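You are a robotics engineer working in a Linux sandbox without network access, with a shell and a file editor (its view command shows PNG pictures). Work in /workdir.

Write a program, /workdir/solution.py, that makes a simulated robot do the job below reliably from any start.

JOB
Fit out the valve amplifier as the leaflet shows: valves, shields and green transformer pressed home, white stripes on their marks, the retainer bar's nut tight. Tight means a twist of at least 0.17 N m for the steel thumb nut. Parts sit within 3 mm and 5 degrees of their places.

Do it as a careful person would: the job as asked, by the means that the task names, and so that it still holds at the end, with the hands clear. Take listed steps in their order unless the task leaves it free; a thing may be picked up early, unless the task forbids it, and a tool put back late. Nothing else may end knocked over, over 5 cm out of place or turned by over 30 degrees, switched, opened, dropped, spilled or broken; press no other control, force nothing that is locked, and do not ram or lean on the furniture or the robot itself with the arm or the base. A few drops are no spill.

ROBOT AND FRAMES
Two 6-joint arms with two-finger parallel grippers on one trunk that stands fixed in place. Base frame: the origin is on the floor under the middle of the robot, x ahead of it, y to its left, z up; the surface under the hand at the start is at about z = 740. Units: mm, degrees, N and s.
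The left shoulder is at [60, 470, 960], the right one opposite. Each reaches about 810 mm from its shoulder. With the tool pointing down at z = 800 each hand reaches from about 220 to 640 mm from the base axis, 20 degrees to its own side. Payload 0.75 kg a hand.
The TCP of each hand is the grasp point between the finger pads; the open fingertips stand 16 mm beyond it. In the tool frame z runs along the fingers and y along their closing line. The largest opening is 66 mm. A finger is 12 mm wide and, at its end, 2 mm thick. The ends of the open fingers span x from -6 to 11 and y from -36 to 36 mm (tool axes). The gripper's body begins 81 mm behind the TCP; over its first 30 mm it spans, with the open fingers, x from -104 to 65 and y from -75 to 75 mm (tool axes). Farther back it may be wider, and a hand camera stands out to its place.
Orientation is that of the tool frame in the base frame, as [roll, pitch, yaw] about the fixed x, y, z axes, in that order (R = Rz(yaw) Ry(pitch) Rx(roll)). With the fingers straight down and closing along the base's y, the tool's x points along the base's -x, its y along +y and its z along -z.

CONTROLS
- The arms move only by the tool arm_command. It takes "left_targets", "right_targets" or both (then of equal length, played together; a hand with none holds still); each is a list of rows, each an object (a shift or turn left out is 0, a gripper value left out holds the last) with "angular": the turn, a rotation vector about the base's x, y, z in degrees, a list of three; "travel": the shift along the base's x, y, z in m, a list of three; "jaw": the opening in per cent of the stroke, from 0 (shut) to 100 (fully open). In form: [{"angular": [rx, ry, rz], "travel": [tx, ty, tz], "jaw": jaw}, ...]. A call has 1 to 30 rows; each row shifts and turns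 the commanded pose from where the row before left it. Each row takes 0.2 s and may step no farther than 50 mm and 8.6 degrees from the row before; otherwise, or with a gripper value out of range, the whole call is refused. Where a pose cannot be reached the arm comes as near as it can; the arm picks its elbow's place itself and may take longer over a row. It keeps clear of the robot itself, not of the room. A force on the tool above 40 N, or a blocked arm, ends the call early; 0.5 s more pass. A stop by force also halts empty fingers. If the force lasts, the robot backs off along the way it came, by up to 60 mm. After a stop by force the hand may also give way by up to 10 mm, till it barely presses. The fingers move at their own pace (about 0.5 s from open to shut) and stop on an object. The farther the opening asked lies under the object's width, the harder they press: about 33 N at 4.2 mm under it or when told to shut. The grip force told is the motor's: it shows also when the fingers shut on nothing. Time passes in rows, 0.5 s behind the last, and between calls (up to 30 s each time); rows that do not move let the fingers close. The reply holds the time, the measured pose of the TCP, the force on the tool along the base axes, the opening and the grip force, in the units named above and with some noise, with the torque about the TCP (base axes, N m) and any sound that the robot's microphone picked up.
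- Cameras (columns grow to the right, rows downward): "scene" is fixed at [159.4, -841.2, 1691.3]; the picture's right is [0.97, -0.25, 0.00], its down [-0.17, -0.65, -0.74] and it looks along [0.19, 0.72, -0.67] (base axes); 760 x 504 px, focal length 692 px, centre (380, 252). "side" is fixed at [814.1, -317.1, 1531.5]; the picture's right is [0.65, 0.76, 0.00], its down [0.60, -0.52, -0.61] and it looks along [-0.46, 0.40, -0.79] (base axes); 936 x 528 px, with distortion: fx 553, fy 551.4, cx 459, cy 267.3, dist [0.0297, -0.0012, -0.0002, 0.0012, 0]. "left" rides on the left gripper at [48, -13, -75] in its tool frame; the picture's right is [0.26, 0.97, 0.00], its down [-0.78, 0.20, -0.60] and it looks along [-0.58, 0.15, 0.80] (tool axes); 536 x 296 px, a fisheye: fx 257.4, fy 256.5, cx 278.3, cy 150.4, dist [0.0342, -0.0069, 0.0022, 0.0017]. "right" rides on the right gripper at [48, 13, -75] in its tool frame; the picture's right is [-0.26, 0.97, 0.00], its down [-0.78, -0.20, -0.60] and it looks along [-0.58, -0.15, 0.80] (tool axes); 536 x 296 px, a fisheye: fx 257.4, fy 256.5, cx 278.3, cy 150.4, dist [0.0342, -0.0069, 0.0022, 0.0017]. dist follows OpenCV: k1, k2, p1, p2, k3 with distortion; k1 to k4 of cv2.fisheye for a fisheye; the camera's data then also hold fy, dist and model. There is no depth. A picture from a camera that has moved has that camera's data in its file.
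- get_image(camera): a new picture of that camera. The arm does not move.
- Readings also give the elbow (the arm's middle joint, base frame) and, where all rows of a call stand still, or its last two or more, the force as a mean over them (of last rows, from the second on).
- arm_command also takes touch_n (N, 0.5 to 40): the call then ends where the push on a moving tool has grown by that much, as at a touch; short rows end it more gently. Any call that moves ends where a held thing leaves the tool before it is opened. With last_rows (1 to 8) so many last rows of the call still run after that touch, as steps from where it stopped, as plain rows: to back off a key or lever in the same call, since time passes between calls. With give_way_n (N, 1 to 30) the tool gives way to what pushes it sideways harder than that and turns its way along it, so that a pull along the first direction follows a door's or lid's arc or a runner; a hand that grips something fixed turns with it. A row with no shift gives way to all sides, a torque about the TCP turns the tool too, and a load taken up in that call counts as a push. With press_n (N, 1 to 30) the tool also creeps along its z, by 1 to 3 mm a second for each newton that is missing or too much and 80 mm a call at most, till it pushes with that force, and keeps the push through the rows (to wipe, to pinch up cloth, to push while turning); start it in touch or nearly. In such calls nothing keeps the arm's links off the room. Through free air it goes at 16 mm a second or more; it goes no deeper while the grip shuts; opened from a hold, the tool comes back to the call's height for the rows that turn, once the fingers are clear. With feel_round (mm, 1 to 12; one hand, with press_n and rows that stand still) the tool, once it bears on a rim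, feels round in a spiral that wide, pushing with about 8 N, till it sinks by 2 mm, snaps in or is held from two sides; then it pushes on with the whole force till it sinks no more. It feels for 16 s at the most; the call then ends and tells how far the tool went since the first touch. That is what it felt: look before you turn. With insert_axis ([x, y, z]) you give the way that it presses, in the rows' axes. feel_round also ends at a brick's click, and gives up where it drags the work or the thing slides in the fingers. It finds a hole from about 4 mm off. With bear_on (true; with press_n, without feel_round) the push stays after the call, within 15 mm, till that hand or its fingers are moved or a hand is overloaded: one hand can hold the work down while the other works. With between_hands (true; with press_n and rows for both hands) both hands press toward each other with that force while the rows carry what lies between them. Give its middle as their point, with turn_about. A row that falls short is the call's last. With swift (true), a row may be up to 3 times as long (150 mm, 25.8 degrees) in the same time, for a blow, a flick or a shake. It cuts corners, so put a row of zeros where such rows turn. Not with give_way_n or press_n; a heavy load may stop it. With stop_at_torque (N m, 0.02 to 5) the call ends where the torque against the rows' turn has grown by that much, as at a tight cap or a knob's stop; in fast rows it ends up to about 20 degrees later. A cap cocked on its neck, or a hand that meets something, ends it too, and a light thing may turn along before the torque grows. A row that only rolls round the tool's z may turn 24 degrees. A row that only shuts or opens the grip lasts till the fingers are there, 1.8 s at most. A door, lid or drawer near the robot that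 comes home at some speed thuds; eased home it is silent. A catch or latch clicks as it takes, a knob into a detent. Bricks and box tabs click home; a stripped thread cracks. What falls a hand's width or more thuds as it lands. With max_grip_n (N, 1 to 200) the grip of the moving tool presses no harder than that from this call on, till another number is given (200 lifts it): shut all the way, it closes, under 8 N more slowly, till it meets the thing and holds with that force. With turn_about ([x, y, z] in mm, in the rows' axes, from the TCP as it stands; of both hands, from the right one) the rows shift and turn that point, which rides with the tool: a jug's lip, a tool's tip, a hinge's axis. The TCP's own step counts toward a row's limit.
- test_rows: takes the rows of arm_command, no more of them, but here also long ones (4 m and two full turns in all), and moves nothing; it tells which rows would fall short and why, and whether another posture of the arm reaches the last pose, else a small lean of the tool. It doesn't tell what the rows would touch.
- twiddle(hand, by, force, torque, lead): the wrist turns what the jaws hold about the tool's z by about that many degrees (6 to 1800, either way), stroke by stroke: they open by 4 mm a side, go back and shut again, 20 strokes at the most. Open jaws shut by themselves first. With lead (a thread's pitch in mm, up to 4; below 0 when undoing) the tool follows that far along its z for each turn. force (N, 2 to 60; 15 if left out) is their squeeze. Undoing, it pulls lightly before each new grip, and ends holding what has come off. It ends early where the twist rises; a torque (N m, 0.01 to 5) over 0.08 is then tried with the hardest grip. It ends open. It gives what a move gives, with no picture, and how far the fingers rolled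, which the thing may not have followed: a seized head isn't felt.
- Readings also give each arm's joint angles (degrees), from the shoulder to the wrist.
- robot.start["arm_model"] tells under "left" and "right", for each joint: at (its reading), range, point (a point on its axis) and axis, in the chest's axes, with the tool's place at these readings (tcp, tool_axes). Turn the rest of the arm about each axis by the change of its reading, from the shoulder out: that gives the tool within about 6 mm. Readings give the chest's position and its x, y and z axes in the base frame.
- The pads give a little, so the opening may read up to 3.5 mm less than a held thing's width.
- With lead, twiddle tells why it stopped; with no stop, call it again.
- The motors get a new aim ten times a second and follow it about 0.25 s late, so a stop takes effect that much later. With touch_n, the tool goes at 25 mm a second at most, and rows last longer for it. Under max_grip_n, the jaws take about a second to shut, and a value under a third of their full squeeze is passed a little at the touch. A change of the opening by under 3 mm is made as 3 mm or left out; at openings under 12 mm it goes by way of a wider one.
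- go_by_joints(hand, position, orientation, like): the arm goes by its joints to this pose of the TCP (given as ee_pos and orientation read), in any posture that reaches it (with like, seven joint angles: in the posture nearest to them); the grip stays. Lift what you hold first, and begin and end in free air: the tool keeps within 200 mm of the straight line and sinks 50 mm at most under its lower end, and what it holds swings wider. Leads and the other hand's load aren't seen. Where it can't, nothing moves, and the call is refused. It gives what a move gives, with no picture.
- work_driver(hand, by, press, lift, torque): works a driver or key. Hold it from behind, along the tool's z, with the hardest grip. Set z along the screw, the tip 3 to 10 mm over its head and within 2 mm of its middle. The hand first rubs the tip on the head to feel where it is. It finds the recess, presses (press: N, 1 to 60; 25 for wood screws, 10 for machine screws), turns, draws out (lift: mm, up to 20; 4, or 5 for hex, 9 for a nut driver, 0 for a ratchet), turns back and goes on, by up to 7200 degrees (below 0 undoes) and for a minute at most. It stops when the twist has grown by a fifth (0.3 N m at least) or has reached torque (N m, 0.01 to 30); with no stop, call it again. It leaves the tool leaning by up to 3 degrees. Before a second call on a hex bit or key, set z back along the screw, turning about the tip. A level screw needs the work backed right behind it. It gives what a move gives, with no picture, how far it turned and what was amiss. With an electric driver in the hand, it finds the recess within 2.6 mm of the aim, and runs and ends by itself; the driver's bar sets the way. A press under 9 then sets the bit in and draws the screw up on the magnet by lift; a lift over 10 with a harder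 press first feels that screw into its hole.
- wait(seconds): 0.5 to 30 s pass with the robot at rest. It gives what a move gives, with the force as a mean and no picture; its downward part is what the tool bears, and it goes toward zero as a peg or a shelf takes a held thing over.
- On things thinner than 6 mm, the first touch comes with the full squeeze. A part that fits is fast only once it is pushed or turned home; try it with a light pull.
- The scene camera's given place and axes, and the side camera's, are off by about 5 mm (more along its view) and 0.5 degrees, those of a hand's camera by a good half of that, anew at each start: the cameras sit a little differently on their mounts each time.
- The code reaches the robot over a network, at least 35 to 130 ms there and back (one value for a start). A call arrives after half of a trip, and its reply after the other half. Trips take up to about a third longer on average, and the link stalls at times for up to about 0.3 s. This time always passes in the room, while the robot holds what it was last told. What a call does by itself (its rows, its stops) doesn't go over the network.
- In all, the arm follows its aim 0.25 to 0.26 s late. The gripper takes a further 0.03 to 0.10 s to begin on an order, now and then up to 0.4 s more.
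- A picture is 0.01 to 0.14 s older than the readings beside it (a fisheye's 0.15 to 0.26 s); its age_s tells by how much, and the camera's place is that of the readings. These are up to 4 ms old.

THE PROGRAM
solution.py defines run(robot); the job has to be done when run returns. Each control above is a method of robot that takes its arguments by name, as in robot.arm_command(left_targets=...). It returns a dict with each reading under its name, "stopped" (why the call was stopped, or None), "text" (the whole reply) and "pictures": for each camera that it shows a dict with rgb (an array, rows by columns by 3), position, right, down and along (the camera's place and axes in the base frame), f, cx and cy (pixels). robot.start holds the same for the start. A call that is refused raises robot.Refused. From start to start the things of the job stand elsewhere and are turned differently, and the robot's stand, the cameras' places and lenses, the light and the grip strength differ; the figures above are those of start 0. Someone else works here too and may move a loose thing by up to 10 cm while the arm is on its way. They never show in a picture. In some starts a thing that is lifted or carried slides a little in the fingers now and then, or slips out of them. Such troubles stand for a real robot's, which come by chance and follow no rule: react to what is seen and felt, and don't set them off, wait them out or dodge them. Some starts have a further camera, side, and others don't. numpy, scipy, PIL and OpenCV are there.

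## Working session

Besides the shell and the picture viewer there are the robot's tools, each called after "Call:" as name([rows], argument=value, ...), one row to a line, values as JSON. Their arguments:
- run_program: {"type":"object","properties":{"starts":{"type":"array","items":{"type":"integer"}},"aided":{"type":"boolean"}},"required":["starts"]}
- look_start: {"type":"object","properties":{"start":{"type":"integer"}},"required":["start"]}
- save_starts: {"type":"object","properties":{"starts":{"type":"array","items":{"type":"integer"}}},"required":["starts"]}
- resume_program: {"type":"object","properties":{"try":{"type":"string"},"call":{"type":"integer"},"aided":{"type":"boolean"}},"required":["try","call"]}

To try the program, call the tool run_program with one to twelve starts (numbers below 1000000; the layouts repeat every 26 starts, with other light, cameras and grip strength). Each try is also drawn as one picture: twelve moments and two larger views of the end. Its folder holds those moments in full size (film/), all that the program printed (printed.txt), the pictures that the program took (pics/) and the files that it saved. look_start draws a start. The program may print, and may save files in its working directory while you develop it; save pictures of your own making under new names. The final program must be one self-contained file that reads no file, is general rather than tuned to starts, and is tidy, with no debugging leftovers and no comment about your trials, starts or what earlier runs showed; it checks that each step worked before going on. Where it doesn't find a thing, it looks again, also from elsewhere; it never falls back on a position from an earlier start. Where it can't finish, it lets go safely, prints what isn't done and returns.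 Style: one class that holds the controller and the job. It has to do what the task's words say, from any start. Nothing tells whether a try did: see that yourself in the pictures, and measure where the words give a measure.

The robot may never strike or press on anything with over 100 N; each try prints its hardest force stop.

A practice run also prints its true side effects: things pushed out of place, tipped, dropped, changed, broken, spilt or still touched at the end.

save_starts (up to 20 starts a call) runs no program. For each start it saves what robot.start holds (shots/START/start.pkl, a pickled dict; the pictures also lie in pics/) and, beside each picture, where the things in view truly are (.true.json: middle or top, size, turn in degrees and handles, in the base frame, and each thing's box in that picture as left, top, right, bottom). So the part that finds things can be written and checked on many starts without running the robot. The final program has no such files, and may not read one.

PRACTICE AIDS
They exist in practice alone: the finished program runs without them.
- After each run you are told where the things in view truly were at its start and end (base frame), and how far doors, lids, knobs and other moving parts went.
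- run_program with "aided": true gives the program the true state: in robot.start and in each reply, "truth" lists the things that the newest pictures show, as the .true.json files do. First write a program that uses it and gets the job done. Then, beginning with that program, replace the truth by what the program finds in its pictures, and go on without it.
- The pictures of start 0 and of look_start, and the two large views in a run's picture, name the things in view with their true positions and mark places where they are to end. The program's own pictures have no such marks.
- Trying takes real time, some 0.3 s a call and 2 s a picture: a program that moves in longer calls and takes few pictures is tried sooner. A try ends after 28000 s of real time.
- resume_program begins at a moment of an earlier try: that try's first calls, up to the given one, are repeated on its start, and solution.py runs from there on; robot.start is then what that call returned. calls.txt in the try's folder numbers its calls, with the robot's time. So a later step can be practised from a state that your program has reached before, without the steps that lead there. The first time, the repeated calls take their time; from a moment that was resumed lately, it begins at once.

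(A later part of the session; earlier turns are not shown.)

```bash
cd /workdir; cat src/00_head* src/05_init* src/10_arm*
```

```text
"""Fits out the valve amplifier with two soft arms and their hand cameras.

Lengths are in mm, angles in degrees.  The arms are calibrated on the amplifier
itself, and all places are kept in that calibrated frame.
"""
import re
from types import SimpleNamespace as Record

import cv2
import numpy as np
from scipy import ndimage
from scipy.spatial.transform import Rotation

SIDES = ("left", "right")
UP = np.array([0.0, 0.0, 1.0])
TABLE = 740.0

# The arms: link lengths, joint ranges, friction band (half, degrees), stiffness (N m a degree),
# sag (degrees for each m of the hand's lever) and the middle of the pads in the tool frame.
UPPER_ARM, FOREARM, HAND, ELBOW_BEND = 305.94, 300.0, 200.0, 11.31
JOINT_LOW = np.array([-165.0, -95.0, 20.0, -160.0, 7.0, -163.0])
JOINT_HIGH = np.array([165.0, 69.3, 168.0, 160.0, 118.0, 163.0])
FRICTION = np.array([0.14, 1.07, 0.41, 0.17, 0.18, 0.17])
STIFFNESS = np.array([2.5, 2.6, 6.0, 0.6, 0.8, 0.5])
RUN_UP = np.array([0.6, 0.0, 0.0, 1.2, 1.2, 0.0])
FELT, SHOULDER_ZERO = np.array([False, True, True, False, False, False]), 0.3
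SAG = np.array([0.0, 2.06, 0.57, 3.0, 2.6, 0.0])
PAD = np.array([3.0, 0.0, 6.0])
STROKE = 66.0
# The front and the top of the beam that carries the arms.
BEAM_FRONT, BEAM_TOP = 184.0, 840.0

# Outline of a fingertip as its camera sees it, in tool axes, y from the pad.
FINGER_OUTLINE = np.array([[13.7, 14.45, -12.0], [7.7, 3.45, 16.0], [7.7, 0.0, 16.0], [-1.5, 0.0, 16.0], [-14.6, 3.6, -20.0]])
# Cross sections of a finger: z, x from and to, y from and to.
FINGER_SECTIONS = np.array([[16, -2, 10, 0, 2], [0, -8, 12, 1, 8], [-20, -17, 17, 3, 18], [-45, -27, 29, 5, 25], [-66, -20, 20, 6, 25]], float)
# The rest of the hand as boxes: x, y and z from and to.
HAND_BOXES = [(-20, 20, -76, 76, -95, -68), (-38, 20, -27, 27, -130, -95), (-112, -55, -30, 30, -130, -90), (-55, -38, -20, 20, -130, -105),
              (20, 62, -24, 24, -92, -70), (-30, 30, -30, 30, -215, -130)]

# The amplifier in its own frame: x along the rows of sockets, the marks point to -y.
DECK, DECK_HALF, RIM = 790.0, np.array([111.7, 74.5]), 802.0
SOCKETS = {"green": [(80.0, -41.0)], "large": [(74.0, 41.0), (0.0, 41.0)], "small": [(26.0, -41.0), (-26.0, -41.0), (-78.0, -41.0)]}
RINGS = {"green": (9.8, 17.5), "large": (9.8, 17.5), "small": (6.3, 11.7)}
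POST, POST_SHOULDER, POST_TOP = (37.0, 41.0), 884.0, 905.0
PITCH, NUT_RUN, TIGHT = 1.0, 6.0, 0.28
MAINS, MAINS_HALF, MAINS_TOP = (-77.0, 41.0), (31.0, 28.0), 850.0

# The parts: radius, height, where the pads may take them (along the heading, above the foot),
# how far along the fingers, and the height of the foot at home.
SHAPES = {
    "small": Record(radius=10.4, height=56.0, grips=[(0, 27), (0, 35), (0, 43)], depth=6.0, home=795.5),
    "large": Record(radius=16.5, height=95.0, grips=[(0, 44), (0, 59), (0, 74)], depth=6.0, home=791.5),
    "green": Record(radius=16.5, height=61.0, grips=[(0, 30), (0, 42), (0, 54)], depth=6.0, home=791.5),
    "shield": Record(radius=14.0, height=66.0, grips=[(0, 32), (0, 45), (0, 58)], depth=6.0, home=790.0),
    "bar": Record(radius=17.0, height=8.0, grips=[(-36, 5), (-45, 5), (36, 5)], depth=12.0, home=POST_SHOULDER),
    "nut": Record(radius=12.0, height=14.0, grips=[(0, 11.0)], depth=12.0, home=POST_SHOULDER + 8.0),
}
NAMES = {"small": "small valve", "large": "large valve", "green": "green transformer", "shield": "shield", "bar": "retainer bar", "nut": "thumb nut"}
COUNTS = {"green": 1, "large": 2, "small": 3, "shield": 3, "bar": 1, "nut": 1}
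STAGES = {"green": 0, "large": 0, "small": 0, "shield": 1, "bar": 2, "nut": 3}
BAR_HALF, BAY_HALF = 56.0, 215.0
FIELD_LOW, FIELD_STEP, FIELD_SIZE = np.array([200.0, -640.0, TABLE]), 6.0, (100, 210, 28)
LEANS, TURN_STEP, OPENING = np.arange(-145.0, 146.0, 5.0), 7.5, 11.0
TURNED = ("green", "large", "nut")


class Trouble(Exception):
    """A step did not work out; the message says which."""


def spin(axis, angle):
    """Rotation matrix about the x (0), y (1) or z (2) axis; angle may be an array."""
    angle = np.radians(angle)
    i, j = (axis + 1) % 3, (axis + 2) % 3
    matrix = np.zeros(np.shape(angle) + (3, 3))
    matrix[..., axis, axis] = 1.0
    matrix[..., i, i] = matrix[..., j, j] = np.cos(angle)
    matrix[..., j, i] = np.sin(angle)
    matrix[..., i, j] = -np.sin(angle)
    return matrix


def twist(vector):
    return cv2.Rodrigues(np.radians(np.asarray(vector, float)))[0]


def untwist(matrix):
    return Rotation.from_matrix(matrix).as_rotvec(degrees=True)


def attitude(heading, lean):
    """Tool axes with the fingers level with each other, pointing `lean` away from straight down."""
    return spin(2, heading) @ spin(1, -np.asarray(lean, float)) @ np.diag([-1.0, 1.0, -1.0])


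def wrap(angle):
    return (angle + 180.0) % 360.0 - 180.0


def unit(vectors):
    return vectors / (np.linalg.norm(vectors, axis=-1, keepdims=True) + 1e-12)


def bearing(vector):
    return np.degrees(np.arctan2(vector[..., 1], vector[..., 0]))


def compass(angle):
    angle = np.radians(angle)
    return np.stack([np.cos(angle), np.sin(angle), np.zeros_like(angle)], -1)


def rings(*circles, at=0.0):
    """Points on level circles, each given by its radius and height."""
    return np.vstack([radius * compass(np.arange(0.0, 360.0, 7.5)) + (at, 0.0, z) for radius, z in circles])


def slab(half_x, half_y, *heights):
    return np.array([(x, y, z) for x in (-half_x, half_x) for y in (-half_y, half_y) for z in heights])


# How the things look, as convex pieces: points, the layer that is higher inside, edge points, slack in mm.
LOOKS = {
    "small": [(rings((10.1, 43.5), (7.5, 49.5), (1.5, 53.0)), "-light", 20, 0.1), (rings((6.5, 17.0), (6.5, 43.0)), "-light", 24, 1.0)],
    "large": [(rings((16.5, 11.0), (16.5, 31.0)), "-light", 24, 0.1), (rings((9.5, 31.0), (9.5, 79.0)), "-light", 16, 2.0),
              (rings(*((15.5 * np.cos(a), 79.0 + 15.5 * np.sin(a)) for a in np.linspace(0.0, 1.5, 9))), "-light", 24, 0.1)],
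    "green": [(rings((16.5, 11.0), (16.5, 61.0)), "green", 48, 0.1)],
    "shield": [(rings((13.8, 0.0), (13.8, 64.5), (12.3, 66.0)), "any", 32, 0.2), (rings((12.3, 66.0)), "any", 16, 0.2), (rings((5.65, 66.0)), "-light", 24, 0.0)],
    "nut": [(rings((12.0, 4.0), (12.0, 14.0)), "any", 20, 0.3), (rings((11.7, 14.0)), "any", 16, 0.3), (rings((3.0, 14.0)), "-light", 16, 0.1)],
    "bar": [(slab(BAR_HALF, 17.0, 0.0, 8.0), "warm", 48, 0.1), (rings((13.0, 8.0), at=-37.0), "any", 12, 0.1),
            (rings((13.0, 8.0), at=37.0), "any", 12, 0.1), (rings((3.3, 8.0)), "-light", 8, 0.1)],
    "rack": [(slab(105.0, 55.0, 0.0, 22.0), "warm", 64, 0.5)],
}
# The stripes on the keyed parts: radii, heights, degrees to clear ground beside them, and how squarely they must be seen.
STRIPES = {"large": [(16.7, np.linspace(14.0, 28.0, 6), 13, 0.4), (16.0, np.linspace(48.0, 72.0, 6), 11, 0.9)],
           "green": [(16.7, np.linspace(20.0, 56.0, 6), 13, 0.4), (np.linspace(9.0, 14.0, 6), 61.0, 22, 0.35)]}
# What gives a thing away: the height of a spot on its axis, a layer, its least value there, and the step of the search.
TELLTALES = {"small": (33.0, "-light", 0.17, 2.5), "large": (22.0, "-light", 0.25, 3.0), "green": (40.0, "green", 0.25, 4.0),
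             "shield": (66.0, "-light", 0.3, 2.5), "nut": (14.0, "-light", 0.2, 1.5), "bar": (8.0, "warm", 0.4, 4.0), "rack": (22.0, "warm", 0.55, 8.0)}


class Fitter:
    """The controller and the job."""

    def __init__(self, robot):
        self.robot = robot
        self.arms = {side: self.make_arm(side) for side in SIDES}
        self.body, self.outlines = self.body_cloud(), {}
        self.amp, self.sightings = None, []
        self.middle, self.front, self.back = 0.0, 240.0, 700.0
        self.parts, self.fixtures, self.field = [], [], np.full(FIELD_SIZE, 99.0, np.float32)
        self.lost, self.rounds, self.pops, self.failures = [], 0, [], {}
        self.take_readings(robot.start)

    # ---------------------------------------------------------------- kinematics

    def make_arm(self, side):
        sign = -1.0 if side == "left" else 1.0
        return Record(side=side, sign=sign, shoulder=np.array([60.0, -470.0 * sign, 960.0]), error=np.zeros(15), mount=None, tips=[],
                      joints=None, aim=None, slid=np.zeros(6), gap=STROKE, holds=None, view=None, amp=None, grey=np.full(3, 140.0, np.float32))

    @staticmethod
    def forward(arm, joints):
        """Tool place and axes, and a point and the axis of each joint."""
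        axes, place, points, directions = np.eye(3), arm.shoulder, [], []
        links = ((0, 0, 0), (60.0, 0, 300.0), (0, 0, FOREARM), (0, 0, 0), (0, 0, 0), (0, 0, HAND))
        for angle, axis, link in zip(joints, (2, 1, 1, 2, 1, 2), links):
            sign = arm.sign if axis == 2 else 1.0
            points.append(place)
            directions.append(sign * axes[:, axis])
            axes = axes @ spin(axis, sign * angle)
            place = place + axes @ link
        return place, axes, np.array(points), np.array(directions)

    @staticmethod
    def inverse(arm, place, axes, near=None):
        """Joint angles for one tool pose or many, with the wrist turned as `near` has it, and the stretch."""
        wrist = place - axes[..., 2] * HAND - arm.shoulder
        stretch = np.linalg.norm(wrist, axis=-1)
        span = np.minimum(stretch, UPPER_ARM + FOREARM - 0.01)
        lift = np.degrees(np.arccos((UPPER_ARM ** 2 + span ** 2 - FOREARM ** 2) / (2 * UPPER_ARM * span)))
        bend = np.degrees(np.arccos((span ** 2 - UPPER_ARM ** 2 - FOREARM ** 2) / (2 * UPPER_ARM * FOREARM)))
        shoulder = np.degrees(np.arccos(wrist[..., 2] / stretch)) - lift - ELBOW_BEND
        elbow = bend + ELBOW_BEND
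        rest = np.swapaxes(spin(2, bearing(wrist)) @ spin(1, shoulder + elbow), -1, -2) @ axes
        roll = arm.sign * bearing(rest[..., 2])
        pitch = np.degrees(np.arccos(np.clip(rest[..., 2, 2], -1, 1)))
        turn = arm.sign * np.degrees(np.arctan2(rest[..., 2, 1], -rest[..., 2, 0]))
        flip = np.abs(wrap(roll - (0.0 if near is None else near[3]))) > (135.0 if near is None else 90.0)
        joints = [arm.sign * bearing(wrist), shoulder, elbow, wrap(roll + 180 * flip), np.where(flip, -pitch, pitch), wrap(turn + 180 * flip)]
        return np.stack(joints, -1), stretch

    def levers(self, arm, joints):
        """How far the weight of the hand bears on the shoulder, elbow and wrist, in m beyond the usual."""
        place, _, points, directions = self.forward(arm, joints)
        lever = -np.cross(directions, place - points)[:, 2] / 1000.0
        return lever[[1, 2, 4]] - (0.55, 0.35, 0.08)

    def offsets(self, arm, joints):
        """What the joints truly stand at, less what they read."""
        offsets = arm.error[:6].copy()
        offsets[[1, 2, 4]] += arm.error[6:9] * self.levers(arm, joints)
        return offsets

    def tool_pose(self, arm, joints=None):
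        joints = arm.joints if joints is None else joints
        return self.forward(arm, joints + self.offsets(arm, joints))[:2]

    def joints_for(self, arm, place, axes, near=None):
        joints = self.inverse(arm, place, axes, near)[0]
        return joints - self.offsets(arm, joints - arm.error[:6])

    # ---------------------------------------------------------------- motion

    def take_readings(self, reply):
        for arm in self.arms.values():
            read = np.delete(np.array(reply[arm.side + "_joint angles"], float), 2)
            axes = Rotation.from_euler("xyz", reply[arm.side + "_orientation"], degrees=True).as_matrix()
            fine = self.inverse(arm, np.array(reply[arm.side + "_ee_pos"], float), axes, read)[0]
            arm.joints = fine if np.abs(fine - read).max() < 2.0 else read
            arm.gap = reply[arm.side + "_gripper_width"]
            arm.aim = arm.joints if arm.aim is None else arm.aim
        self.reply = reply

    def commanded(self, arm, aim):
        """The pose to ask for, so that the joints aim at these angles in spite of their sag."""
        place, axes, points, directions = self.forward(arm, aim)
        sag = -SAG * np.cross(directions, place - 80.0 * axes[:, 2] - points)[:, 2] / 1000.0
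        sag[1] -= 1.78 * np.cross(directions[1], points[2] - points[1])[2] / 1000.0
        return self.forward(arm, aim - sag)[:2]

    def send(self, arm, aims, jaw=None, rest=0, **options):
        """Carries the motors' aim through these joint angles; tells why the arm stopped early, if so."""
        rows, aim = [], arm.aim
        before = self.commanded(arm, aim)
        for aim in aims:
            after = self.commanded(arm, aim)
            shift, turn = after[0] - before[0], untwist(after[1] @ before[1].T)
            parts = int(max(np.linalg.norm(shift) / 49.0, np.linalg.norm(turn) / 8.5)) + 1
            rows += [{"travel": (shift / parts / 1000.0).tolist(), "angular": (turn / parts).tolist()} for _ in range(parts)]
            before, arm.slid = after, np.zeros(6)
        rows += [{"travel": [0.0, 0.0, 0.0]} for _ in range(rest)]
        if jaw is not None:
            rows[0]["jaw"] = float(np.clip(100.0 * jaw / STROKE, 0.0, 100.0))
        for first in range(0, len(rows), 30):
            self.take_readings(self.robot.arm_command(**{arm.side + "_targets": rows[first:first + 30]}, **options))
            self.listen(arm)
            short = max(map(float, re.findall(r"short by ([\d.]+) mm", self.reply["text"])), default=0.0)
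            if self.reply["stopped"] or short > 4.0:
                arm.aim = arm.joints
                return self.reply["stopped"] or "out of reach"
        arm.aim = aim
        return None

    def listen(self, arm):
        """Keeps account by ear: a pop casts doubt on the fitted parts near the hand; a snap takes that back, or else tells that the held part is home."""
        for sound in re.findall("snap|pop", " ".join(re.findall("heard.*", self.reply["text"]))):
            if sound == "pop":
                place, axes = self.tool_pose(arm)
                hand = place + np.vstack([self.finger_cloud(arm.gap), self.body, *([arm.holds.cloud] if arm.holds else [])]) @ axes.T
                fitted = [part for part in self.parts if (part.home or part.others is not None) and STAGES[part.kind] < 2 and not self.cover_of(part)]
                near = self.by_distance(hand, fitted, 14.0)
                self.pops.append([(part, part.home, part.others) for part in near[:1]])
                self.suspect(near)
            elif self.pops:
                for part, home, others in self.pops.pop():
                    part.home, part.others = home, others
            elif arm.holds and arm.holds.seat:
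                arm.holds.home, arm.holds.others = arm.holds.seat, None

    def by_distance(self, points, parts, most):
        """The parts that come this close to some points, the nearest first."""
        gaps = [self.distance(points, [part.solid]).min() for part in parts]
        return [parts[index] for index in np.argsort(gaps) if gaps[index] < most]

    @staticmethod
    def suspect(parts):
        """Has the first of these parts pressed again; the others follow if it turns out to be still in."""
        if parts:
            parts[0].home, parts[0].others = None, parts[1:]

    def cover_of(self, part):
        """The shield that is fast over a small valve, if any."""
        shields = (other for other in self.parts if other.kind == "shield" and (other.home or other.others is not None))
        return next((shield for shield in shields if part.kind == "small" and shield.seat == part.seat), None)

    def follow(self, arm, path, **options):
        """Moves through these joint angles in free air, leading each joint by its friction."""
        self.feel_trail(arm)
        start = last = arm.joints
        lead = np.where((arm.slid != 0) & ~FELT, arm.slid, np.clip(arm.aim - start, -FRICTION, FRICTION))
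        arm.aim, aims = np.where(FELT, arm.aim, start + lead), []
        for joints in path:
            moves = np.abs(joints - last) > (0.02, 0.06, 0.06, 0.06, 0.06, 0.1)
            lead = np.where(moves, np.sign(joints - last) * FRICTION, lead)
            last = np.where(moves, joints, last)
            aims.append(last + lead)
        stopped = self.send(arm, aims, **options)
        if stopped:
            raise Trouble(f"the {arm.side} arm was stopped: {stopped}")
        arm.slid = lead * ((np.abs(arm.joints - start) > 0.3) & (np.sign(arm.joints - start) == np.sign(lead)))

    def straight(self, arm, place, axes, step=20.0, start=None):
        """Joint angles along a straight line of the tool."""
        joints = arm.joints if start is None else start
        here, now = self.tool_pose(arm, joints)
        turn = untwist(axes @ now.T)
        count = int(max(np.linalg.norm(place - here) / step, np.linalg.norm(turn) / 6.0)) + 1
        path = []
        for share in np.arange(1, count + 1) / count:
            joints = self.joints_for(arm, here + share * (place - here), twist(share * turn) @ now, joints)
            path.append(joints)
        return path

    def swing(self, arm, goal, start=None):
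        """Joint angles from here to a goal, all joints together, easing in and out."""
        start = arm.joints if start is None else start
        way = np.linalg.norm(self.forward(arm, goal)[0] - self.forward(arm, start)[0])
        count = int(max(way / 35.0, np.max(np.abs(goal - start) / (5, 5, 7, 10, 7, 9)))) + 2
        shares = np.arange(1, count + 1) / count
        return [start + (goal - start) * share for share in shares - 0.06 * np.sin(2 * np.pi * shares)]

    def move(self, arm, place, axes, step=20.0, **options):
        self.follow(arm, self.straight(arm, place, axes, step), **options)

    def spot(self, arm, point=PAD):
        """Where a point of the tool frame is now."""
        place, axes = self.tool_pose(arm)
        return place + axes @ point

    def slopes(self, arm, spot):
        """How far a spot that rides with the hand goes for a degree of each joint."""
        _, _, points, directions = self.forward(arm, arm.joints + self.offsets(arm, arm.joints))
        return np.radians(np.cross(directions, spot - points).T)

    def fine_change(self, arm, spot, shift):
        """Joint changes that shift a spot a little, with the sticky elbow held still."""
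        slopes = self.slopes(arm, spot) * (1, 1, 0, 1, 1, 0)
        return np.linalg.solve(slopes.T @ slopes + np.diag([0.05, 0.05, 1, 0.2, 0.05, 1]), slopes.T @ shift)

    def settle(self, arm, point, goal, within=1.2, height=1.8):
        """Brings a point of the tool frame to rest near a goal in free air."""
        for attempt in range(5):
            place, axes = self.tool_pose(arm)
            miss = goal - place - axes @ point
            if np.hypot(*miss[:2]) < within + 0.2 * attempt and abs(miss[2]) < height + 0.2 * attempt:
                return
            if np.linalg.norm(miss) > 5.0:
                self.move(arm, place + miss, axes, 8.0, rest=2)
            else:
                self.follow(arm, [arm.joints + self.fine_change(arm, goal, miss * (0.8, 0.8, abs(miss[2]) > 0.7 * height))], rest=1)

    def aim_over(self, arm, point, goal):
        """Brings a point to where the shoulder alone leads it down to a goal; as the joints stick, each try takes a run-up."""
        aim = np.where(RUN_UP > 0, arm.joints + FRICTION, arm.aim)
        for attempt in range(9):
            here = self.spot(arm, point)
            slopes = self.slopes(arm, here)
            level = np.eye(3) - np.outer(slopes[:, 1], UP) / slopes[2, 1]
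            miss, slopes = level @ (goal - here), level @ slopes * (RUN_UP > 0)
            if np.linalg.norm(miss) < 0.6 + 0.07 * attempt:
                return
            change = np.linalg.solve(slopes.T @ slopes + np.diag([0.5, 1, 1, 0.2, 0.1, 1]), slopes.T @ miss)
            aim = aim + change * (0.5 if attempt else 0.8)
            self.send(arm, [aim - RUN_UP * share for share in (1.0, 0.5, 0.0)], rest=1)

    def set_jaw(self, arm, gap, rest=3):
        self.send(arm, [], jaw=gap, rest=rest)

    # ---------------------------------------------------------------- touch

    def strain(self, arm, spot, force):
        """How far the joints give when the arm pushes down on a spot with this force."""
        return np.degrees(self.slopes(arm, spot)).T @ (-UP * force) / 1000.0 / STIFFNESS

    def bearing_on(self, arm, spot, joints, force):
        """The aim at which the arm, held at these angles, pushes down on a spot with this force."""
        return joints + self.strain(arm, spot, force) + FRICTION * (0, 1, 0, 0, 0, 0)

    def relax(self, arm, push=0.0):
        """Takes the strain off the arm, but for this share of the shoulder's friction, downward."""
        self.feel_trail(arm)
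        aim = arm.joints + push * FRICTION * np.eye(6)[1]
        if np.abs(aim - arm.aim).max() > 0.1:
            self.send(arm, [aim], rest=1)

    def lower(self, arm, point, goal, axes):
        """Lets a point of the hand down to just over a goal in stages; tells whether nothing held it up."""
        while self.spot(arm, point)[2] > goal[2] + 5.0:
            stage = np.append(goal[:2], max(self.spot(arm, point)[2] - 15.0, goal[2] + 2.5))
            self.move(arm, stage - axes @ point, axes, 6.0, rest=2)
            if self.spot(arm, point)[2] > stage[2] + 5.0 and self.touch_down(arm, point, stage + 3.0 * UP) > 2.0:
                self.relax(arm)
                return False
        return True

    def feel_trail(self, arm):
        """Blends what their torques tell of the shoulder's and the elbow's aim into what is believed of it."""
        place, axes, points, directions = self.forward(arm, arm.joints)
        force = np.array(self.reply.get(arm.side + "_mean force") or self.reply[arm.side + "_force"], float)
        torques = self.reply[arm.side + "_torque"] + np.cross(place - HAND * axes[:, 2] - points, force) / 1000.0
        news = arm.joints - np.sum(torques * directions, axis=1) / STIFFNESS - arm.aim
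        bend = news[2] - 0.7 * np.clip(news[2], -0.4, 0.4)
        lift = news[1] + SHOULDER_ZERO + 0.5 * bend
        arm.aim = arm.aim + (0.0, 0.45 * np.clip(lift, -0.5, 0.5) + lift - np.clip(lift, -0.9, 0.9) - 0.5 * bend, bend, 0.0, 0.0, 0.0)

    def touch_down(self, arm, point, goal, steer=True):
        """Lets a point of the hand sink toward a goal with a light push at most; gives the height that is left."""
        step, sinking = 5.0, 2.0
        for _ in range(12):
            here = self.spot(arm, point)
            if here[2] < goal[2] + 0.5:
                break
            self.feel_trail(arm)
            change = np.eye(6)[1] * (step - sinking * steer) / -self.slopes(arm, here)[2, 1]
            change += steer * self.fine_change(arm, here, np.append(np.clip(goal - here, -1.5, 1.5)[:2], -sinking))
            self.send(arm, [np.where(np.abs(change) > 0.02, arm.joints + change + np.sign(change) * FRICTION, arm.aim)], rest=2)
            sunk = here[2] - self.spot(arm, point)[2]
            if sunk < 0.8 and step > 5.0:
                break
            step, sinking = (5.0, min(0.7 * sunk, 4.0)) if sunk > 0.8 else (9.0, 0.5)
        return self.spot(arm, point)[2] - goal[2]

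    def seek(self, arm, point, goal, widest):
        """Slides a lightly pressed point round a goal in a widening spiral; tells whether it dropped."""
        here = self.spot(arm, point)
        base, bias = arm.joints + self.fine_change(arm, here, (goal - here) * (1, 1, 0) - 2.0 * UP), np.zeros(3)
        for first in range(1, int(10 * widest) - 8, 4):
            steps = np.arange(first, first + 4.0)
            spots = (0.8 + 0.1 * steps)[:, None] * compass(30.0 * steps)
            changes = [self.fine_change(arm, here, spot + bias) for spot in spots]
            self.send(arm, [self.bearing_on(arm, here, base + change + 0.8 * np.sign(change) * FRICTION * (1, 0, 0, 1, 1, 0), 2.0) for change in changes])
            if self.spot(arm, point)[2] < here[2] - 2.0:
                return True
            bias = np.clip(bias + 0.4 * (goal + spots[-1] - self.spot(arm, point)) * (1, 1, 0), -3.0, 3.0)
        return False

    def land(self, arm, point, mouth, depth, widest=3.5):
        """Sets a point of the held part down at a mouth and feels for it; gives how far the point has sunk in."""
        self.aim_over(arm, point, mouth)
        self.touch_down(arm, point, mouth - 3.5 * UP, False)
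        if self.spot(arm, point)[2] < mouth[2] - 3.0 or self.seek(arm, point, mouth, widest):
            self.touch_down(arm, point, np.append(self.spot(arm, point)[:2], mouth[2] - depth))
        return mouth[2] - self.spot(arm, point)[2]

    def press(self, arm, home):
        """Pushes the held part straight down ever harder, till it is heard to be home or no more is allowed."""
        base, part = arm.joints, arm.holds
        for force in (6.0, 10.0, 13.0, 16.0, 19.0, 22.0, 25.0, 28.0):
            miss = self.spot(arm, part.inside[0]) - home
            if part.home or miss[2] < -7.0 or np.hypot(*miss[:2]) > 7.0 or self.send(arm, [self.bearing_on(arm, home, base, force)], rest=2):
                break
```

```bash
cd /workdir; cat src/20_see* src/30_amp*
```

```text
    # ---------------------------------------------------------------- pictures

    def look(self, arm):
        return self.make_view(arm, self.robot.get_image(camera=arm.side)["pictures"][arm.side])

    def make_view(self, arm, picture):
        left, _, right = np.linalg.svd(np.array([picture[key] for key in ("right", "down", "along")], float).T)
        place, axes = self.forward(arm, arm.joints)[:2]
        view = Record(arm=arm, joints=arm.joints.copy(), gap=arm.gap, rgb=picture["rgb"], layers={},
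                      mount=((np.array(picture["position"], float) - place) @ axes, axes.T @ left @ right),
                      focal=np.array([picture["f"], picture.get("fy", picture["f"])]),
                      centre=np.array([picture["cx"], picture["cy"]]) - 0.5, lens=np.array(picture["dist"], float))
        arm.mount, arm.view = arm.mount or view.mount, view
        self.place_view(view)
        return view

    @staticmethod
    def mounted(arm, mount=None):
        """Place and axes of a hand's camera in its tool frame."""
        place, axes = mount or arm.mount
        return place + axes @ arm.error[9:12], axes @ twist(arm.error[12:15])

    def place_view(self, view):
        view.tool = self.tool_pose(view.arm, view.joints)
        place, axes = self.mounted(view.arm, view.mount)
        view.place, view.axes = view.tool[0] + view.tool[1] @ place, view.tool[1] @ axes

    @staticmethod
    def project(view, points, pose=None):
        place, axes = pose or (view.place, view.axes)
        seen = ((points - place).reshape(-1, 3) @ axes).reshape(np.broadcast_shapes(np.shape(points), np.shape(place)))
        off_axis = np.hypot(seen[..., 0], seen[..., 1]) + 1e-9
        angle = np.arctan2(off_axis, seen[..., 2])
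        square, k = np.minimum(angle * angle, 2.0), view.lens
        bent = angle * (1 + square * (k[0] + square * (k[1] + square * (k[2] + square * k[3]))))
        return seen[..., :2] * (bent / off_axis)[..., None] * view.focal + view.centre

    @staticmethod
    def rays(view, pixels):
        flat = (np.asarray(pixels, float) - view.centre) / view.focal
        angle = bent = np.linalg.norm(flat, axis=-1) + 1e-12
        for _ in range(6):
            square, k = angle * angle, view.lens
            angle = bent / (1 + square * (k[0] + square * (k[1] + square * (k[2] + square * k[3]))))
        return np.concatenate([flat * (np.sin(angle) / bent)[..., None], np.cos(angle)[..., None]], -1) @ view.axes.T

    def on_level(self, view, pixels, height):
        rays = self.rays(view, pixels)
        return view.place + rays * ((height - view.place[2]) / np.minimum(rays[..., 2:], -0.05))

    @staticmethod
    def sample(image, pixels):
        """Reads a picture between its pixels; outside of it all is zero."""
        flat = np.clip(pixels, -9.0, 9999.0).astype(np.float32).reshape(-1, 2)
        padded = np.concatenate([flat, np.zeros((-len(flat) % 512 or 512, 2), np.float32)]).reshape(-1, 512, 2)
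        values = cv2.remap(image, padded, None, cv2.INTER_LINEAR).reshape((-1,) + image.shape[2:])
        return values[:len(flat)].reshape(pixels.shape[:-1] + image.shape[2:])

    @staticmethod
    def finger_points(gap, sections=FINGER_SECTIONS):
        """Corners of both fingers' cross sections in the tool frame."""
        one = np.array([[x, gap / 2 + y, z] for z, x0, x1, y0, y1 in sections for x in (x0, x1) for y in (y0, y1)])
        return one, one * (1, -1, 1)

    def open_area(self, view):
        """One where the picture shows the room, zero on the fingers and outside of the lens."""
        mask = np.ones(view.rgb.shape[:2], np.uint8)
        for finger in self.finger_points(view.gap):
            corners = self.project(view, finger, self.mounted(view.arm, view.mount))
            for first in range(0, len(corners) - 4, 4):
                cv2.fillConvexPoly(mask, cv2.convexHull(np.rint(corners[first:first + 8]).astype(np.int32)), 0)
        rows, columns = np.indices(mask.shape)
        mask[np.hypot(columns - view.centre[0], rows - view.centre[1]) > 1.04 * view.focal[0]] = 0
        return cv2.erode(mask, np.ones((5, 5), np.uint8), borderValue=0).astype(np.float32)

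    def layer(self, view, name):
        """A picture's colour measures, with the table's grey taken as white of brightness one."""
        if name not in view.layers:
            if name == "open":
                value = self.open_area(view)
            elif name == "grey":
                value = self.table_colour(view)
            else:
                colour = cv2.GaussianBlur(view.rgb / self.layer(view, "grey"), (0, 0), 0.6)
                red, green, blue = cv2.split(colour)
                total = red + green + blue + 0.15
                value = {"light": lambda: total / 3.15,
                         "any": lambda: np.sqrt(colour + 0.05),
                         "vivid": lambda: 3.0 * np.ptp(colour, axis=2) / total + np.maximum(0.6 - total / 3.15, 0.0),
                         "white": lambda: np.minimum(np.minimum(red, green), blue),
                         "red": lambda: 3.0 * (red - green - 1.5 * np.maximum(green - blue, 0.0)) / total,
                         "green": lambda: 3.0 * (green - red - np.maximum(blue - 0.8 * green, 0.0)) / total,
                         "warm": lambda: 3.0 * (red - blue) / total}[name]()
            view.layers[name] = value
        return view.layers[name]

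    def table_colour(self, view):
        """The commonest greyish colour among the pixels that look at the bench."""
        rows, columns = np.mgrid[0:view.rgb.shape[0]:4, 0:view.rgb.shape[1]:4]
        spots = self.on_level(view, np.stack([columns, rows], -1), TABLE)
        colours = cv2.blur(view.rgb.astype(np.float32), (3, 3))[::4, ::4]
        usable = (self.layer(view, "open")[::4, ::4] > 0) & (np.ptp(colours, axis=2) < 0.36 * colours.max(2)) & (colours.max(2) > 50)
        bench = usable & (spots[..., 0] > 245) & (spots[..., 0] < 650) & (np.abs(spots[..., 1] - self.middle) < 215)
        if bench.sum() < 300:
            return view.arm.grey
        colours = colours[bench]
        logs = np.log(colours)
        tint = np.column_stack([logs[:, 1] / 0.2, (logs[:, 0] - logs[:, 2]) / 0.05, (logs[:, 0] - logs[:, 1]) / 0.04])
        seeds = tint[::len(tint) // 60]
        alike = np.linalg.norm(tint - seeds[:, None], axis=2) < 1.2
        view.arm.grey = np.median(colours[alike[alike.sum(1).argmax()]], axis=0)
        return view.arm.grey

    def find_edges(self, image, pixels, normals, reach, least):
        """Along each normal, where the picture falls most steeply; and whether it does so clearly."""
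        steps = np.arange(-reach - 1.0, reach + 1.01, 0.5)
        profile = self.sample(image, pixels[:, None] + steps[:, None] * normals[:, None])
        fall = profile[:, :-2] - profile[:, 2:]
        fall = fall if image.ndim == 2 else np.linalg.norm(fall, axis=2)
        steps = steps[1:-1]
        best = np.clip(np.argmax(fall * np.exp(-0.4 * (steps / reach) ** 2), axis=1), 1, len(steps) - 2)
        before, peak, after = (fall[np.arange(len(best)), best + shift] for shift in (-1, 0, 1))
        fine = np.clip(0.5 * (before - after) / np.minimum(before - 2 * peak + after, -1e-6), -1, 1)
        return pixels + normals * (steps[best] + 0.5 * fine)[:, None], (peak > least) & (peak >= 0.93 * np.maximum(before, after))

    def trace(self, view, points, outward, name, least, reach, pose=None, masked=True):
        """Finds the edges that belong to outline points, on which a layer falls in the outward direction."""
        along, across = outward
        pixels = self.project(view, points, pose)
        tangents = unit(self.project(view, points + 0.1 * along, pose) - pixels)
        normals = tangents[:, ::-1] * (1, -1)
        normals *= np.sign(np.sum(normals * (self.project(view, points + 0.1 * across, pose) - pixels), axis=1))[:, None]
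        image = self.layer(view, name.lstrip("-"))
        found, clear = self.find_edges(-image if name[0] == "-" else image, pixels, normals, reach, least)
        usable = self.layer(view, "open") if masked else np.ones(image.shape[:2], np.float32)
        shown = self.sample(usable, pixels) > 0.99
        return found, normals, clear & shown & (self.sample(usable, found + normals) > 0.99), shown

    def edge_misses(self, tracks, place, axes):
        """By how many pixels the outline points of a thing at this pose miss the edges found for them."""
        return np.concatenate([np.sum((self.project(view, place + points @ axes.T) - found) * normals, axis=1) for view, points, found, normals in tracks])

    @staticmethod
    def adjust(misfit, start, mean, spread, noise, rounds=3):
        """Robust least squares with a prior; gives the values, the data's information and the misfits."""
        values = np.array(start, float)
        for _ in range(rounds):
            misses = misfit(values)
            slopes = np.column_stack([(misfit(values + step) - misses) / 0.01 for step in 0.01 * np.eye(len(values))])
            change = np.zeros(len(values))
            for _ in range(4):
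                weights = 1.0 / (noise ** 2 + (misses + slopes @ change) ** 2 / 2.0)
                information = slopes.T @ (slopes * weights[:, None])
                change = np.linalg.solve(information + np.diag(spread ** -2.0), (mean - values) / spread ** 2 - slopes.T @ (weights * misses))
            values = values + change
        return values, information, misfit(values)

    # ---------------------------------------------------------------- the amplifier and the calibration

    def on_amp(self, x, y, z, amp=None):
        place, axes = amp or self.amp
        return place + axes @ (x, y, z - DECK)

    def amp_solids(self, amp=None):
        """Rows of x, y, yaw, half length, half width, corner radius and top."""
        yaw = bearing((amp or self.amp)[1][:, 0])
        shapes = [((0, 1), *DECK_HALF, 0, DECK), (MAINS, *MAINS_HALF, 0, MAINS_TOP), (POST, 0, 0, 5.0, POST_SHOULDER), (POST, 0, 0, 3.0, POST_TOP)]
        shapes += [(spot, 0, 0, RINGS[kind][1], RIM) for kind, spots in SOCKETS.items() for spot in spots]
        return np.array([[*self.on_amp(*spot, DECK, amp)[:2], yaw, *rest] for spot, *rest in shapes])

    @staticmethod
    def distance(points, solids):
        """From each point to the nearest of the solids, which all stand on the bench."""
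        xs, ys, zs = np.moveaxis(points, -1, 0).astype(np.float32, order="C")
        nearest = np.full(xs.shape, 99.0, np.float32)
        for x, y, yaw, half_x, half_y, radius, top in np.array(solids).tolist():
            dx, dy, above = xs - x, ys - y, zs - top
            if half_x or half_y:
                cos, sin = compass(yaw)[:2].tolist()
                dx, dy = np.abs(dx * cos + dy * sin) - half_x, np.abs(dy * cos - dx * sin) - half_y
                aside = np.sqrt(np.maximum(dx, 0) ** 2 + np.maximum(dy, 0) ** 2) + np.minimum(np.maximum(dx, dy), 0) - radius
            else:
                aside = np.sqrt(dx * dx + dy * dy) - radius
            outside = np.sqrt(np.maximum(aside, 0) ** 2 + np.maximum(above, 0) ** 2)
            nearest = np.minimum(nearest, outside + np.minimum(np.maximum(aside, above), 0))
        return nearest

    @staticmethod
    def in_sight(eye, points, solids, margin=0.5):
        """Whether the line from each point to the eye clears the solids."""
        way = unit(eye - points)
        start, clear = points + 7.0 * way, np.ones(len(points), bool)
        for x, y, yaw, half_x, half_y, radius, top in solids:
            length = (top + margin - start[:, 2]) / np.maximum(way[:, 2], 0.05)
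            origin, ahead = (start - (x, y, 0.0)) @ spin(2, yaw)[:, :2], way @ spin(2, yaw)[:, :2] + 1e-9
            if half_x or half_y:
                half = (np.array([half_x, half_y]) + radius + margin) * np.sign(ahead)
                enter, leave = (-half - origin) / ahead, (half - origin) / ahead
                clear &= np.maximum(np.maximum(*enter.T), 0.0) > np.minimum(np.minimum(*leave.T), length)
            else:
                nearest = np.clip(-np.sum(origin * ahead, axis=1) / np.sum(ahead * ahead, axis=1), 0.0, length)
                clear &= (length < 0.0) | (np.hypot(*(origin + nearest[:, None] * ahead).T) > radius + margin)
        return clear

    @staticmethod
    def segment(start, end, count, across):
        start, end = np.array(start, float), np.array(end, float)
        points = start + np.linspace(0.12, 0.88, count)[:, None] * (end - start)
        return points, np.tile(unit(end - start), (count, 1)), np.tile(np.array(across, float), (count, 1))

    @staticmethod
    def circle(centre, radius, count, outward=1.0):
        angles = np.arange(count) * 360.0 / count
        return np.array(centre, float) + radius * compass(angles), compass(angles + 90.0), outward * compass(angles)

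    def amp_outline(self, eye):
        """Edges of the bare amplifier about the middle of its deck: points, along, outward, layer, least fall."""
        edges = []
        for kind, spots in SOCKETS.items():
            for x, y in spots:
                inner, outer = RINGS[kind]
                edges.append((*self.circle((x, y, RIM - DECK), outer, 20), "white", 0.1))
                edges.append((*self.circle((x, y, RIM - DECK), inner, 14, -1.0), "white", 0.1))
                for side in (-1, 1) if kind != "small" else ():
                    edges.append((*self.segment((x + 2.5 * side, y - 25, 0.2), (x + 2.5 * side, y - 35, 0.2), 4, (side, 0, 0)), "white", 0.1))
        for out in ((1, 0, 0), (-1, 0, 0), (0, 1, 0), (0, -1, 0)):
            middle, half = np.append(DECK_HALF, 0) * out + (0, 1, -1.8), np.append(DECK_HALF, 0) * (1 - np.abs(out))
            facing = (eye - middle) @ out
            if facing < 0:
                edges.append((*self.segment(middle - 1.2 * half, middle + 1.2 * half, int(half.sum() / 3), out), "red", 0.08))
            elif facing > 25:
                middle = middle - 1.7 * np.array(out) - 2.1 * UP
                edges.append((*self.segment(middle - 1.2 * half, middle + 1.2 * half, int(half.sum() / 3), out), "light", 0.02))
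        return edges

    def landmarks(self, view, amp):
        """The edges of the amplifier and of its fitted parts that nothing hides from a camera."""
        place, axes = amp
        eye, groups, visible = (view.place - place) @ axes, [], []
        groups.append((None, self.amp_outline(eye)))
        for part in self.parts:
            if part.home and part.kind in ("green", "large", "shield"):
                foot = np.append(part.home, SHAPES[part.kind].home - DECK)
                groups.append((part, [(points[exposed] + foot, along[exposed], across[exposed], name, 0.05) for (points, along, across, exposed), (_, name, _, slack)
                                      in zip(self.outline(part.kind, eye - foot), LOOKS[part.kind]) if slack < 0.5]))
        for owner, edges in groups:
            others = [part.solid for part in self.parts if part is not view.arm.holds and not (owner and part.home == owner.home)]
            solids = np.vstack([self.amp_solids(amp)[1:], *others])
            for points, along, across, name, least in edges:
                free = self.in_sight(view.place, place + points @ axes.T, solids, 1.0)
                visible += [(points[free], along[free], across[free], name, least)] * int(free.any())
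        return visible

    def sight_amp(self, views, amp, spread, reaches):
        """Fits the amplifier's pose to some pictures, starting from a guess."""
        def posed(values):
            return amp[0] + values[:3], twist(values[3:]) @ amp[1]

        values, outlines = np.zeros(6), [self.landmarks(view, amp) for view in views]
        for reach in reaches:
            place, axes = posed(values)
            tracks, expected = [], 0
            for view, edges in zip(views, outlines):
                traces = [self.trace(view, place + points @ axes.T, (along @ axes.T, across @ axes.T), name, least, reach)
                          for points, along, across, name, least in edges]
                found, normals, clear, shown = (np.concatenate(column) for column in zip(*traces))
                tracks.append((view, np.vstack([edge[0] for edge in edges])[clear], found[clear], normals[clear]))
                expected += np.sum(shown)
            values, information, misses = self.adjust(lambda values: self.edge_misses(tracks, *posed(values)),
                                                      values, np.zeros(6), np.repeat(spread, 3), 0.25 * reach, 2)
        count = np.sum(np.abs(misses) < 1.0)
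        return Record(view=views[0], amp=posed(values), information=information, share=count / max(expected, 20), count=count)

    def level_map(self, view, name, height, xs, ys):
        """A layer as it would lie on a level, rows along x and columns along y, and where it is seen."""
        pixels = self.project(view, self.grid(xs, ys, height))
        return self.sample(self.layer(view, name), pixels), self.sample(self.layer(view, "open"), pixels)

    def search_amp(self, views, yaws=range(0, 360, 4)):
        """The best match of the amplifier's plan anywhere on the bench."""
        xs, ys, near = np.arange(200.0, 800.0, 3.0), np.arange(-450.0, 450.0, 3.0), np.arange(-150.0, 151.0, 3.0)
        maps = np.zeros((len(xs), len(ys), 3), np.float32)
        for view in views:
            for index, (name, height, level, gain) in enumerate((("red", DECK, 0.3, 5.0), ("white", RIM, 1.1, 4.0), ("light", DECK + 20, 0.45, 6.0))):
                values, seen = self.level_map(view, name, height, xs, ys)
                maps[..., index] += np.clip((values - level) * gain, -1, 1) * seen
        best = (-np.inf, None)
        for yaw in yaws:
            local = np.stack(np.meshgrid(near, near, indexing="ij"), -1) @ spin(2, yaw)[:2, :2]
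            beyond = np.max(np.abs(local) - DECK_HALF, axis=-1)
            mains = np.max(np.abs(local - MAINS) - MAINS_HALF, axis=-1) < 0
            plan = np.zeros(local.shape[:2] + (3,), np.float32)
            plan[..., 0] = (beyond < 0) * ~mains - 1.5 * ((beyond > 0) & (beyond < 15))
            plan[..., 2] = -1.0 * mains
            for kind, spots in SOCKETS.items():
                for spot in spots:
                    off = np.linalg.norm(local - spot, axis=-1) - RINGS[kind][1]
                    plan[off < 0, 0] = -1.0
                    plan[(off < 0) & (off > -6), 1] = 2.0
            _, score, _, (column, row) = cv2.minMaxLoc(cv2.matchTemplate(maps, plan, cv2.TM_CCORR))
            if score > best[0]:
                best = (score, (np.array([xs[row] + 150.0, ys[column] + 150.0, DECK]), spin(2, yaw)))
        return best[1]

    def sight_fingers(self, view):
        """Information on how the camera sits on the hand, from the outline of the open fingertips."""
        edges = []
        for side in (1, -1):
            corners = (FINGER_OUTLINE + (0, view.gap / 2, 0)) * (1, side, 1)
            edges += [self.segment(corners[0], corners[1], 10, (1, 0, 0)), self.segment(corners[2], corners[3], 6, (0, -side, 1)),
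                      self.segment(corners[3], corners[4], 10, (-1, -side, 0))]
        points, along, across = (np.vstack(column) for column in zip(*edges))
        place, axes = view.mount

        def posed(values):
            return place + axes @ values[:3], axes @ twist(values[3:])

        shifts = np.stack(np.meshgrid(np.arange(-7.0, 8), np.arange(-7.0, 8), np.arange(-12.0, 13, 2)), -1).reshape(-1, 3)
        normals = unit(self.project(view, points + across, view.mount) - self.project(view, points, view.mount))
        pixels = self.project(view, points - (shifts @ axes.T)[:, None], view.mount)
        light = np.log(self.layer(view, "light") + 0.1)
        contrast = np.clip(self.sample(light, pixels + 2 * normals) - self.sample(light, pixels - 2 * normals), -0.5, 0.8)
        values = np.append(shifts[contrast.sum(1).argmax()], np.zeros(3))
        for reach in (4, 2):
            found, normals, clear, _ = self.trace(view, points, (along, across), "-light", 0.05, reach, posed(values), False)
            values, information, misses = self.adjust(lambda values: np.sum((self.project(view, points, posed(values)) - found) * normals, axis=1) * clear,
                                                      values, np.zeros(6), np.array([2, 2, 4, 0.25, 0.25, 0.25]), 0.3)
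        if np.sum(clear & (np.abs(misses) < 0.6)) >= 32:
            view.arm.tips.append((values, information))
            view.arm.error[9:] = values if len(view.arm.tips) == 1 else view.arm.error[9:]
            view.layers.pop("open")
            self.place_view(view)

    @staticmethod
    def whitener(information, floor):
        """Matrix that turns a misfit into standard deviations, for data that also have this floor of noise."""
        return np.linalg.inv(np.linalg.cholesky(np.linalg.inv(information + 1e-6 * np.eye(6)) + np.diag(np.square(floor))))

    def add_sighting(self, sighting):
        view = sighting.view
        sighting.relative = ((sighting.amp[0] - view.place) @ view.axes, view.axes.T @ sighting.amp[1])
        sighting.weight = self.whitener(sighting.information, np.repeat([0.5, 0.12], 3))
        self.sightings.append(sighting)

    def calibrate(self):
        """Solves for the errors of both arms and the amplifier's pose from all sightings."""
        arms = list(self.arms.values())
        tips = [(arm, values, self.whitener(information, np.repeat([0.3, 0.1], 3))) for arm in arms for values, information in arm.tips]

        def misfit(values):
            arms[0].error, arms[1].error = values[:15].copy(), values[15:30].copy()
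            self.amp = (np.append(values[30:32], DECK), spin(2, values[32]))
            misses = [weight @ (arm.error[9:] - seen) for arm, seen, weight in tips]
            for sighting in self.sightings:
                view = sighting.view
                self.place_view(view)
                place, axes = view.place + view.axes @ sighting.relative[0], view.axes @ sighting.relative[1]
                misses.append(sighting.weight @ np.append(place - self.amp[0], np.degrees(cv2.Rodrigues(axes @ self.amp[1].T)[0])))
            return np.concatenate(misses)

        start = np.concatenate([arms[0].error, arms[1].error, self.amp[0][:2], [bearing(self.amp[1][:, 0])]])
        spread = np.concatenate([[0.8, 0.8, 0.8, 3, 3, 3, 1.5, 1.5, 1.5, 2, 2, 4, 0.25, 0.25, 0.25]] * 2 + [[100, 100, 30]])
        return self.adjust(misfit, start, np.append(np.zeros(30), start[30:]), spread, 1.0, 2)[2]
```

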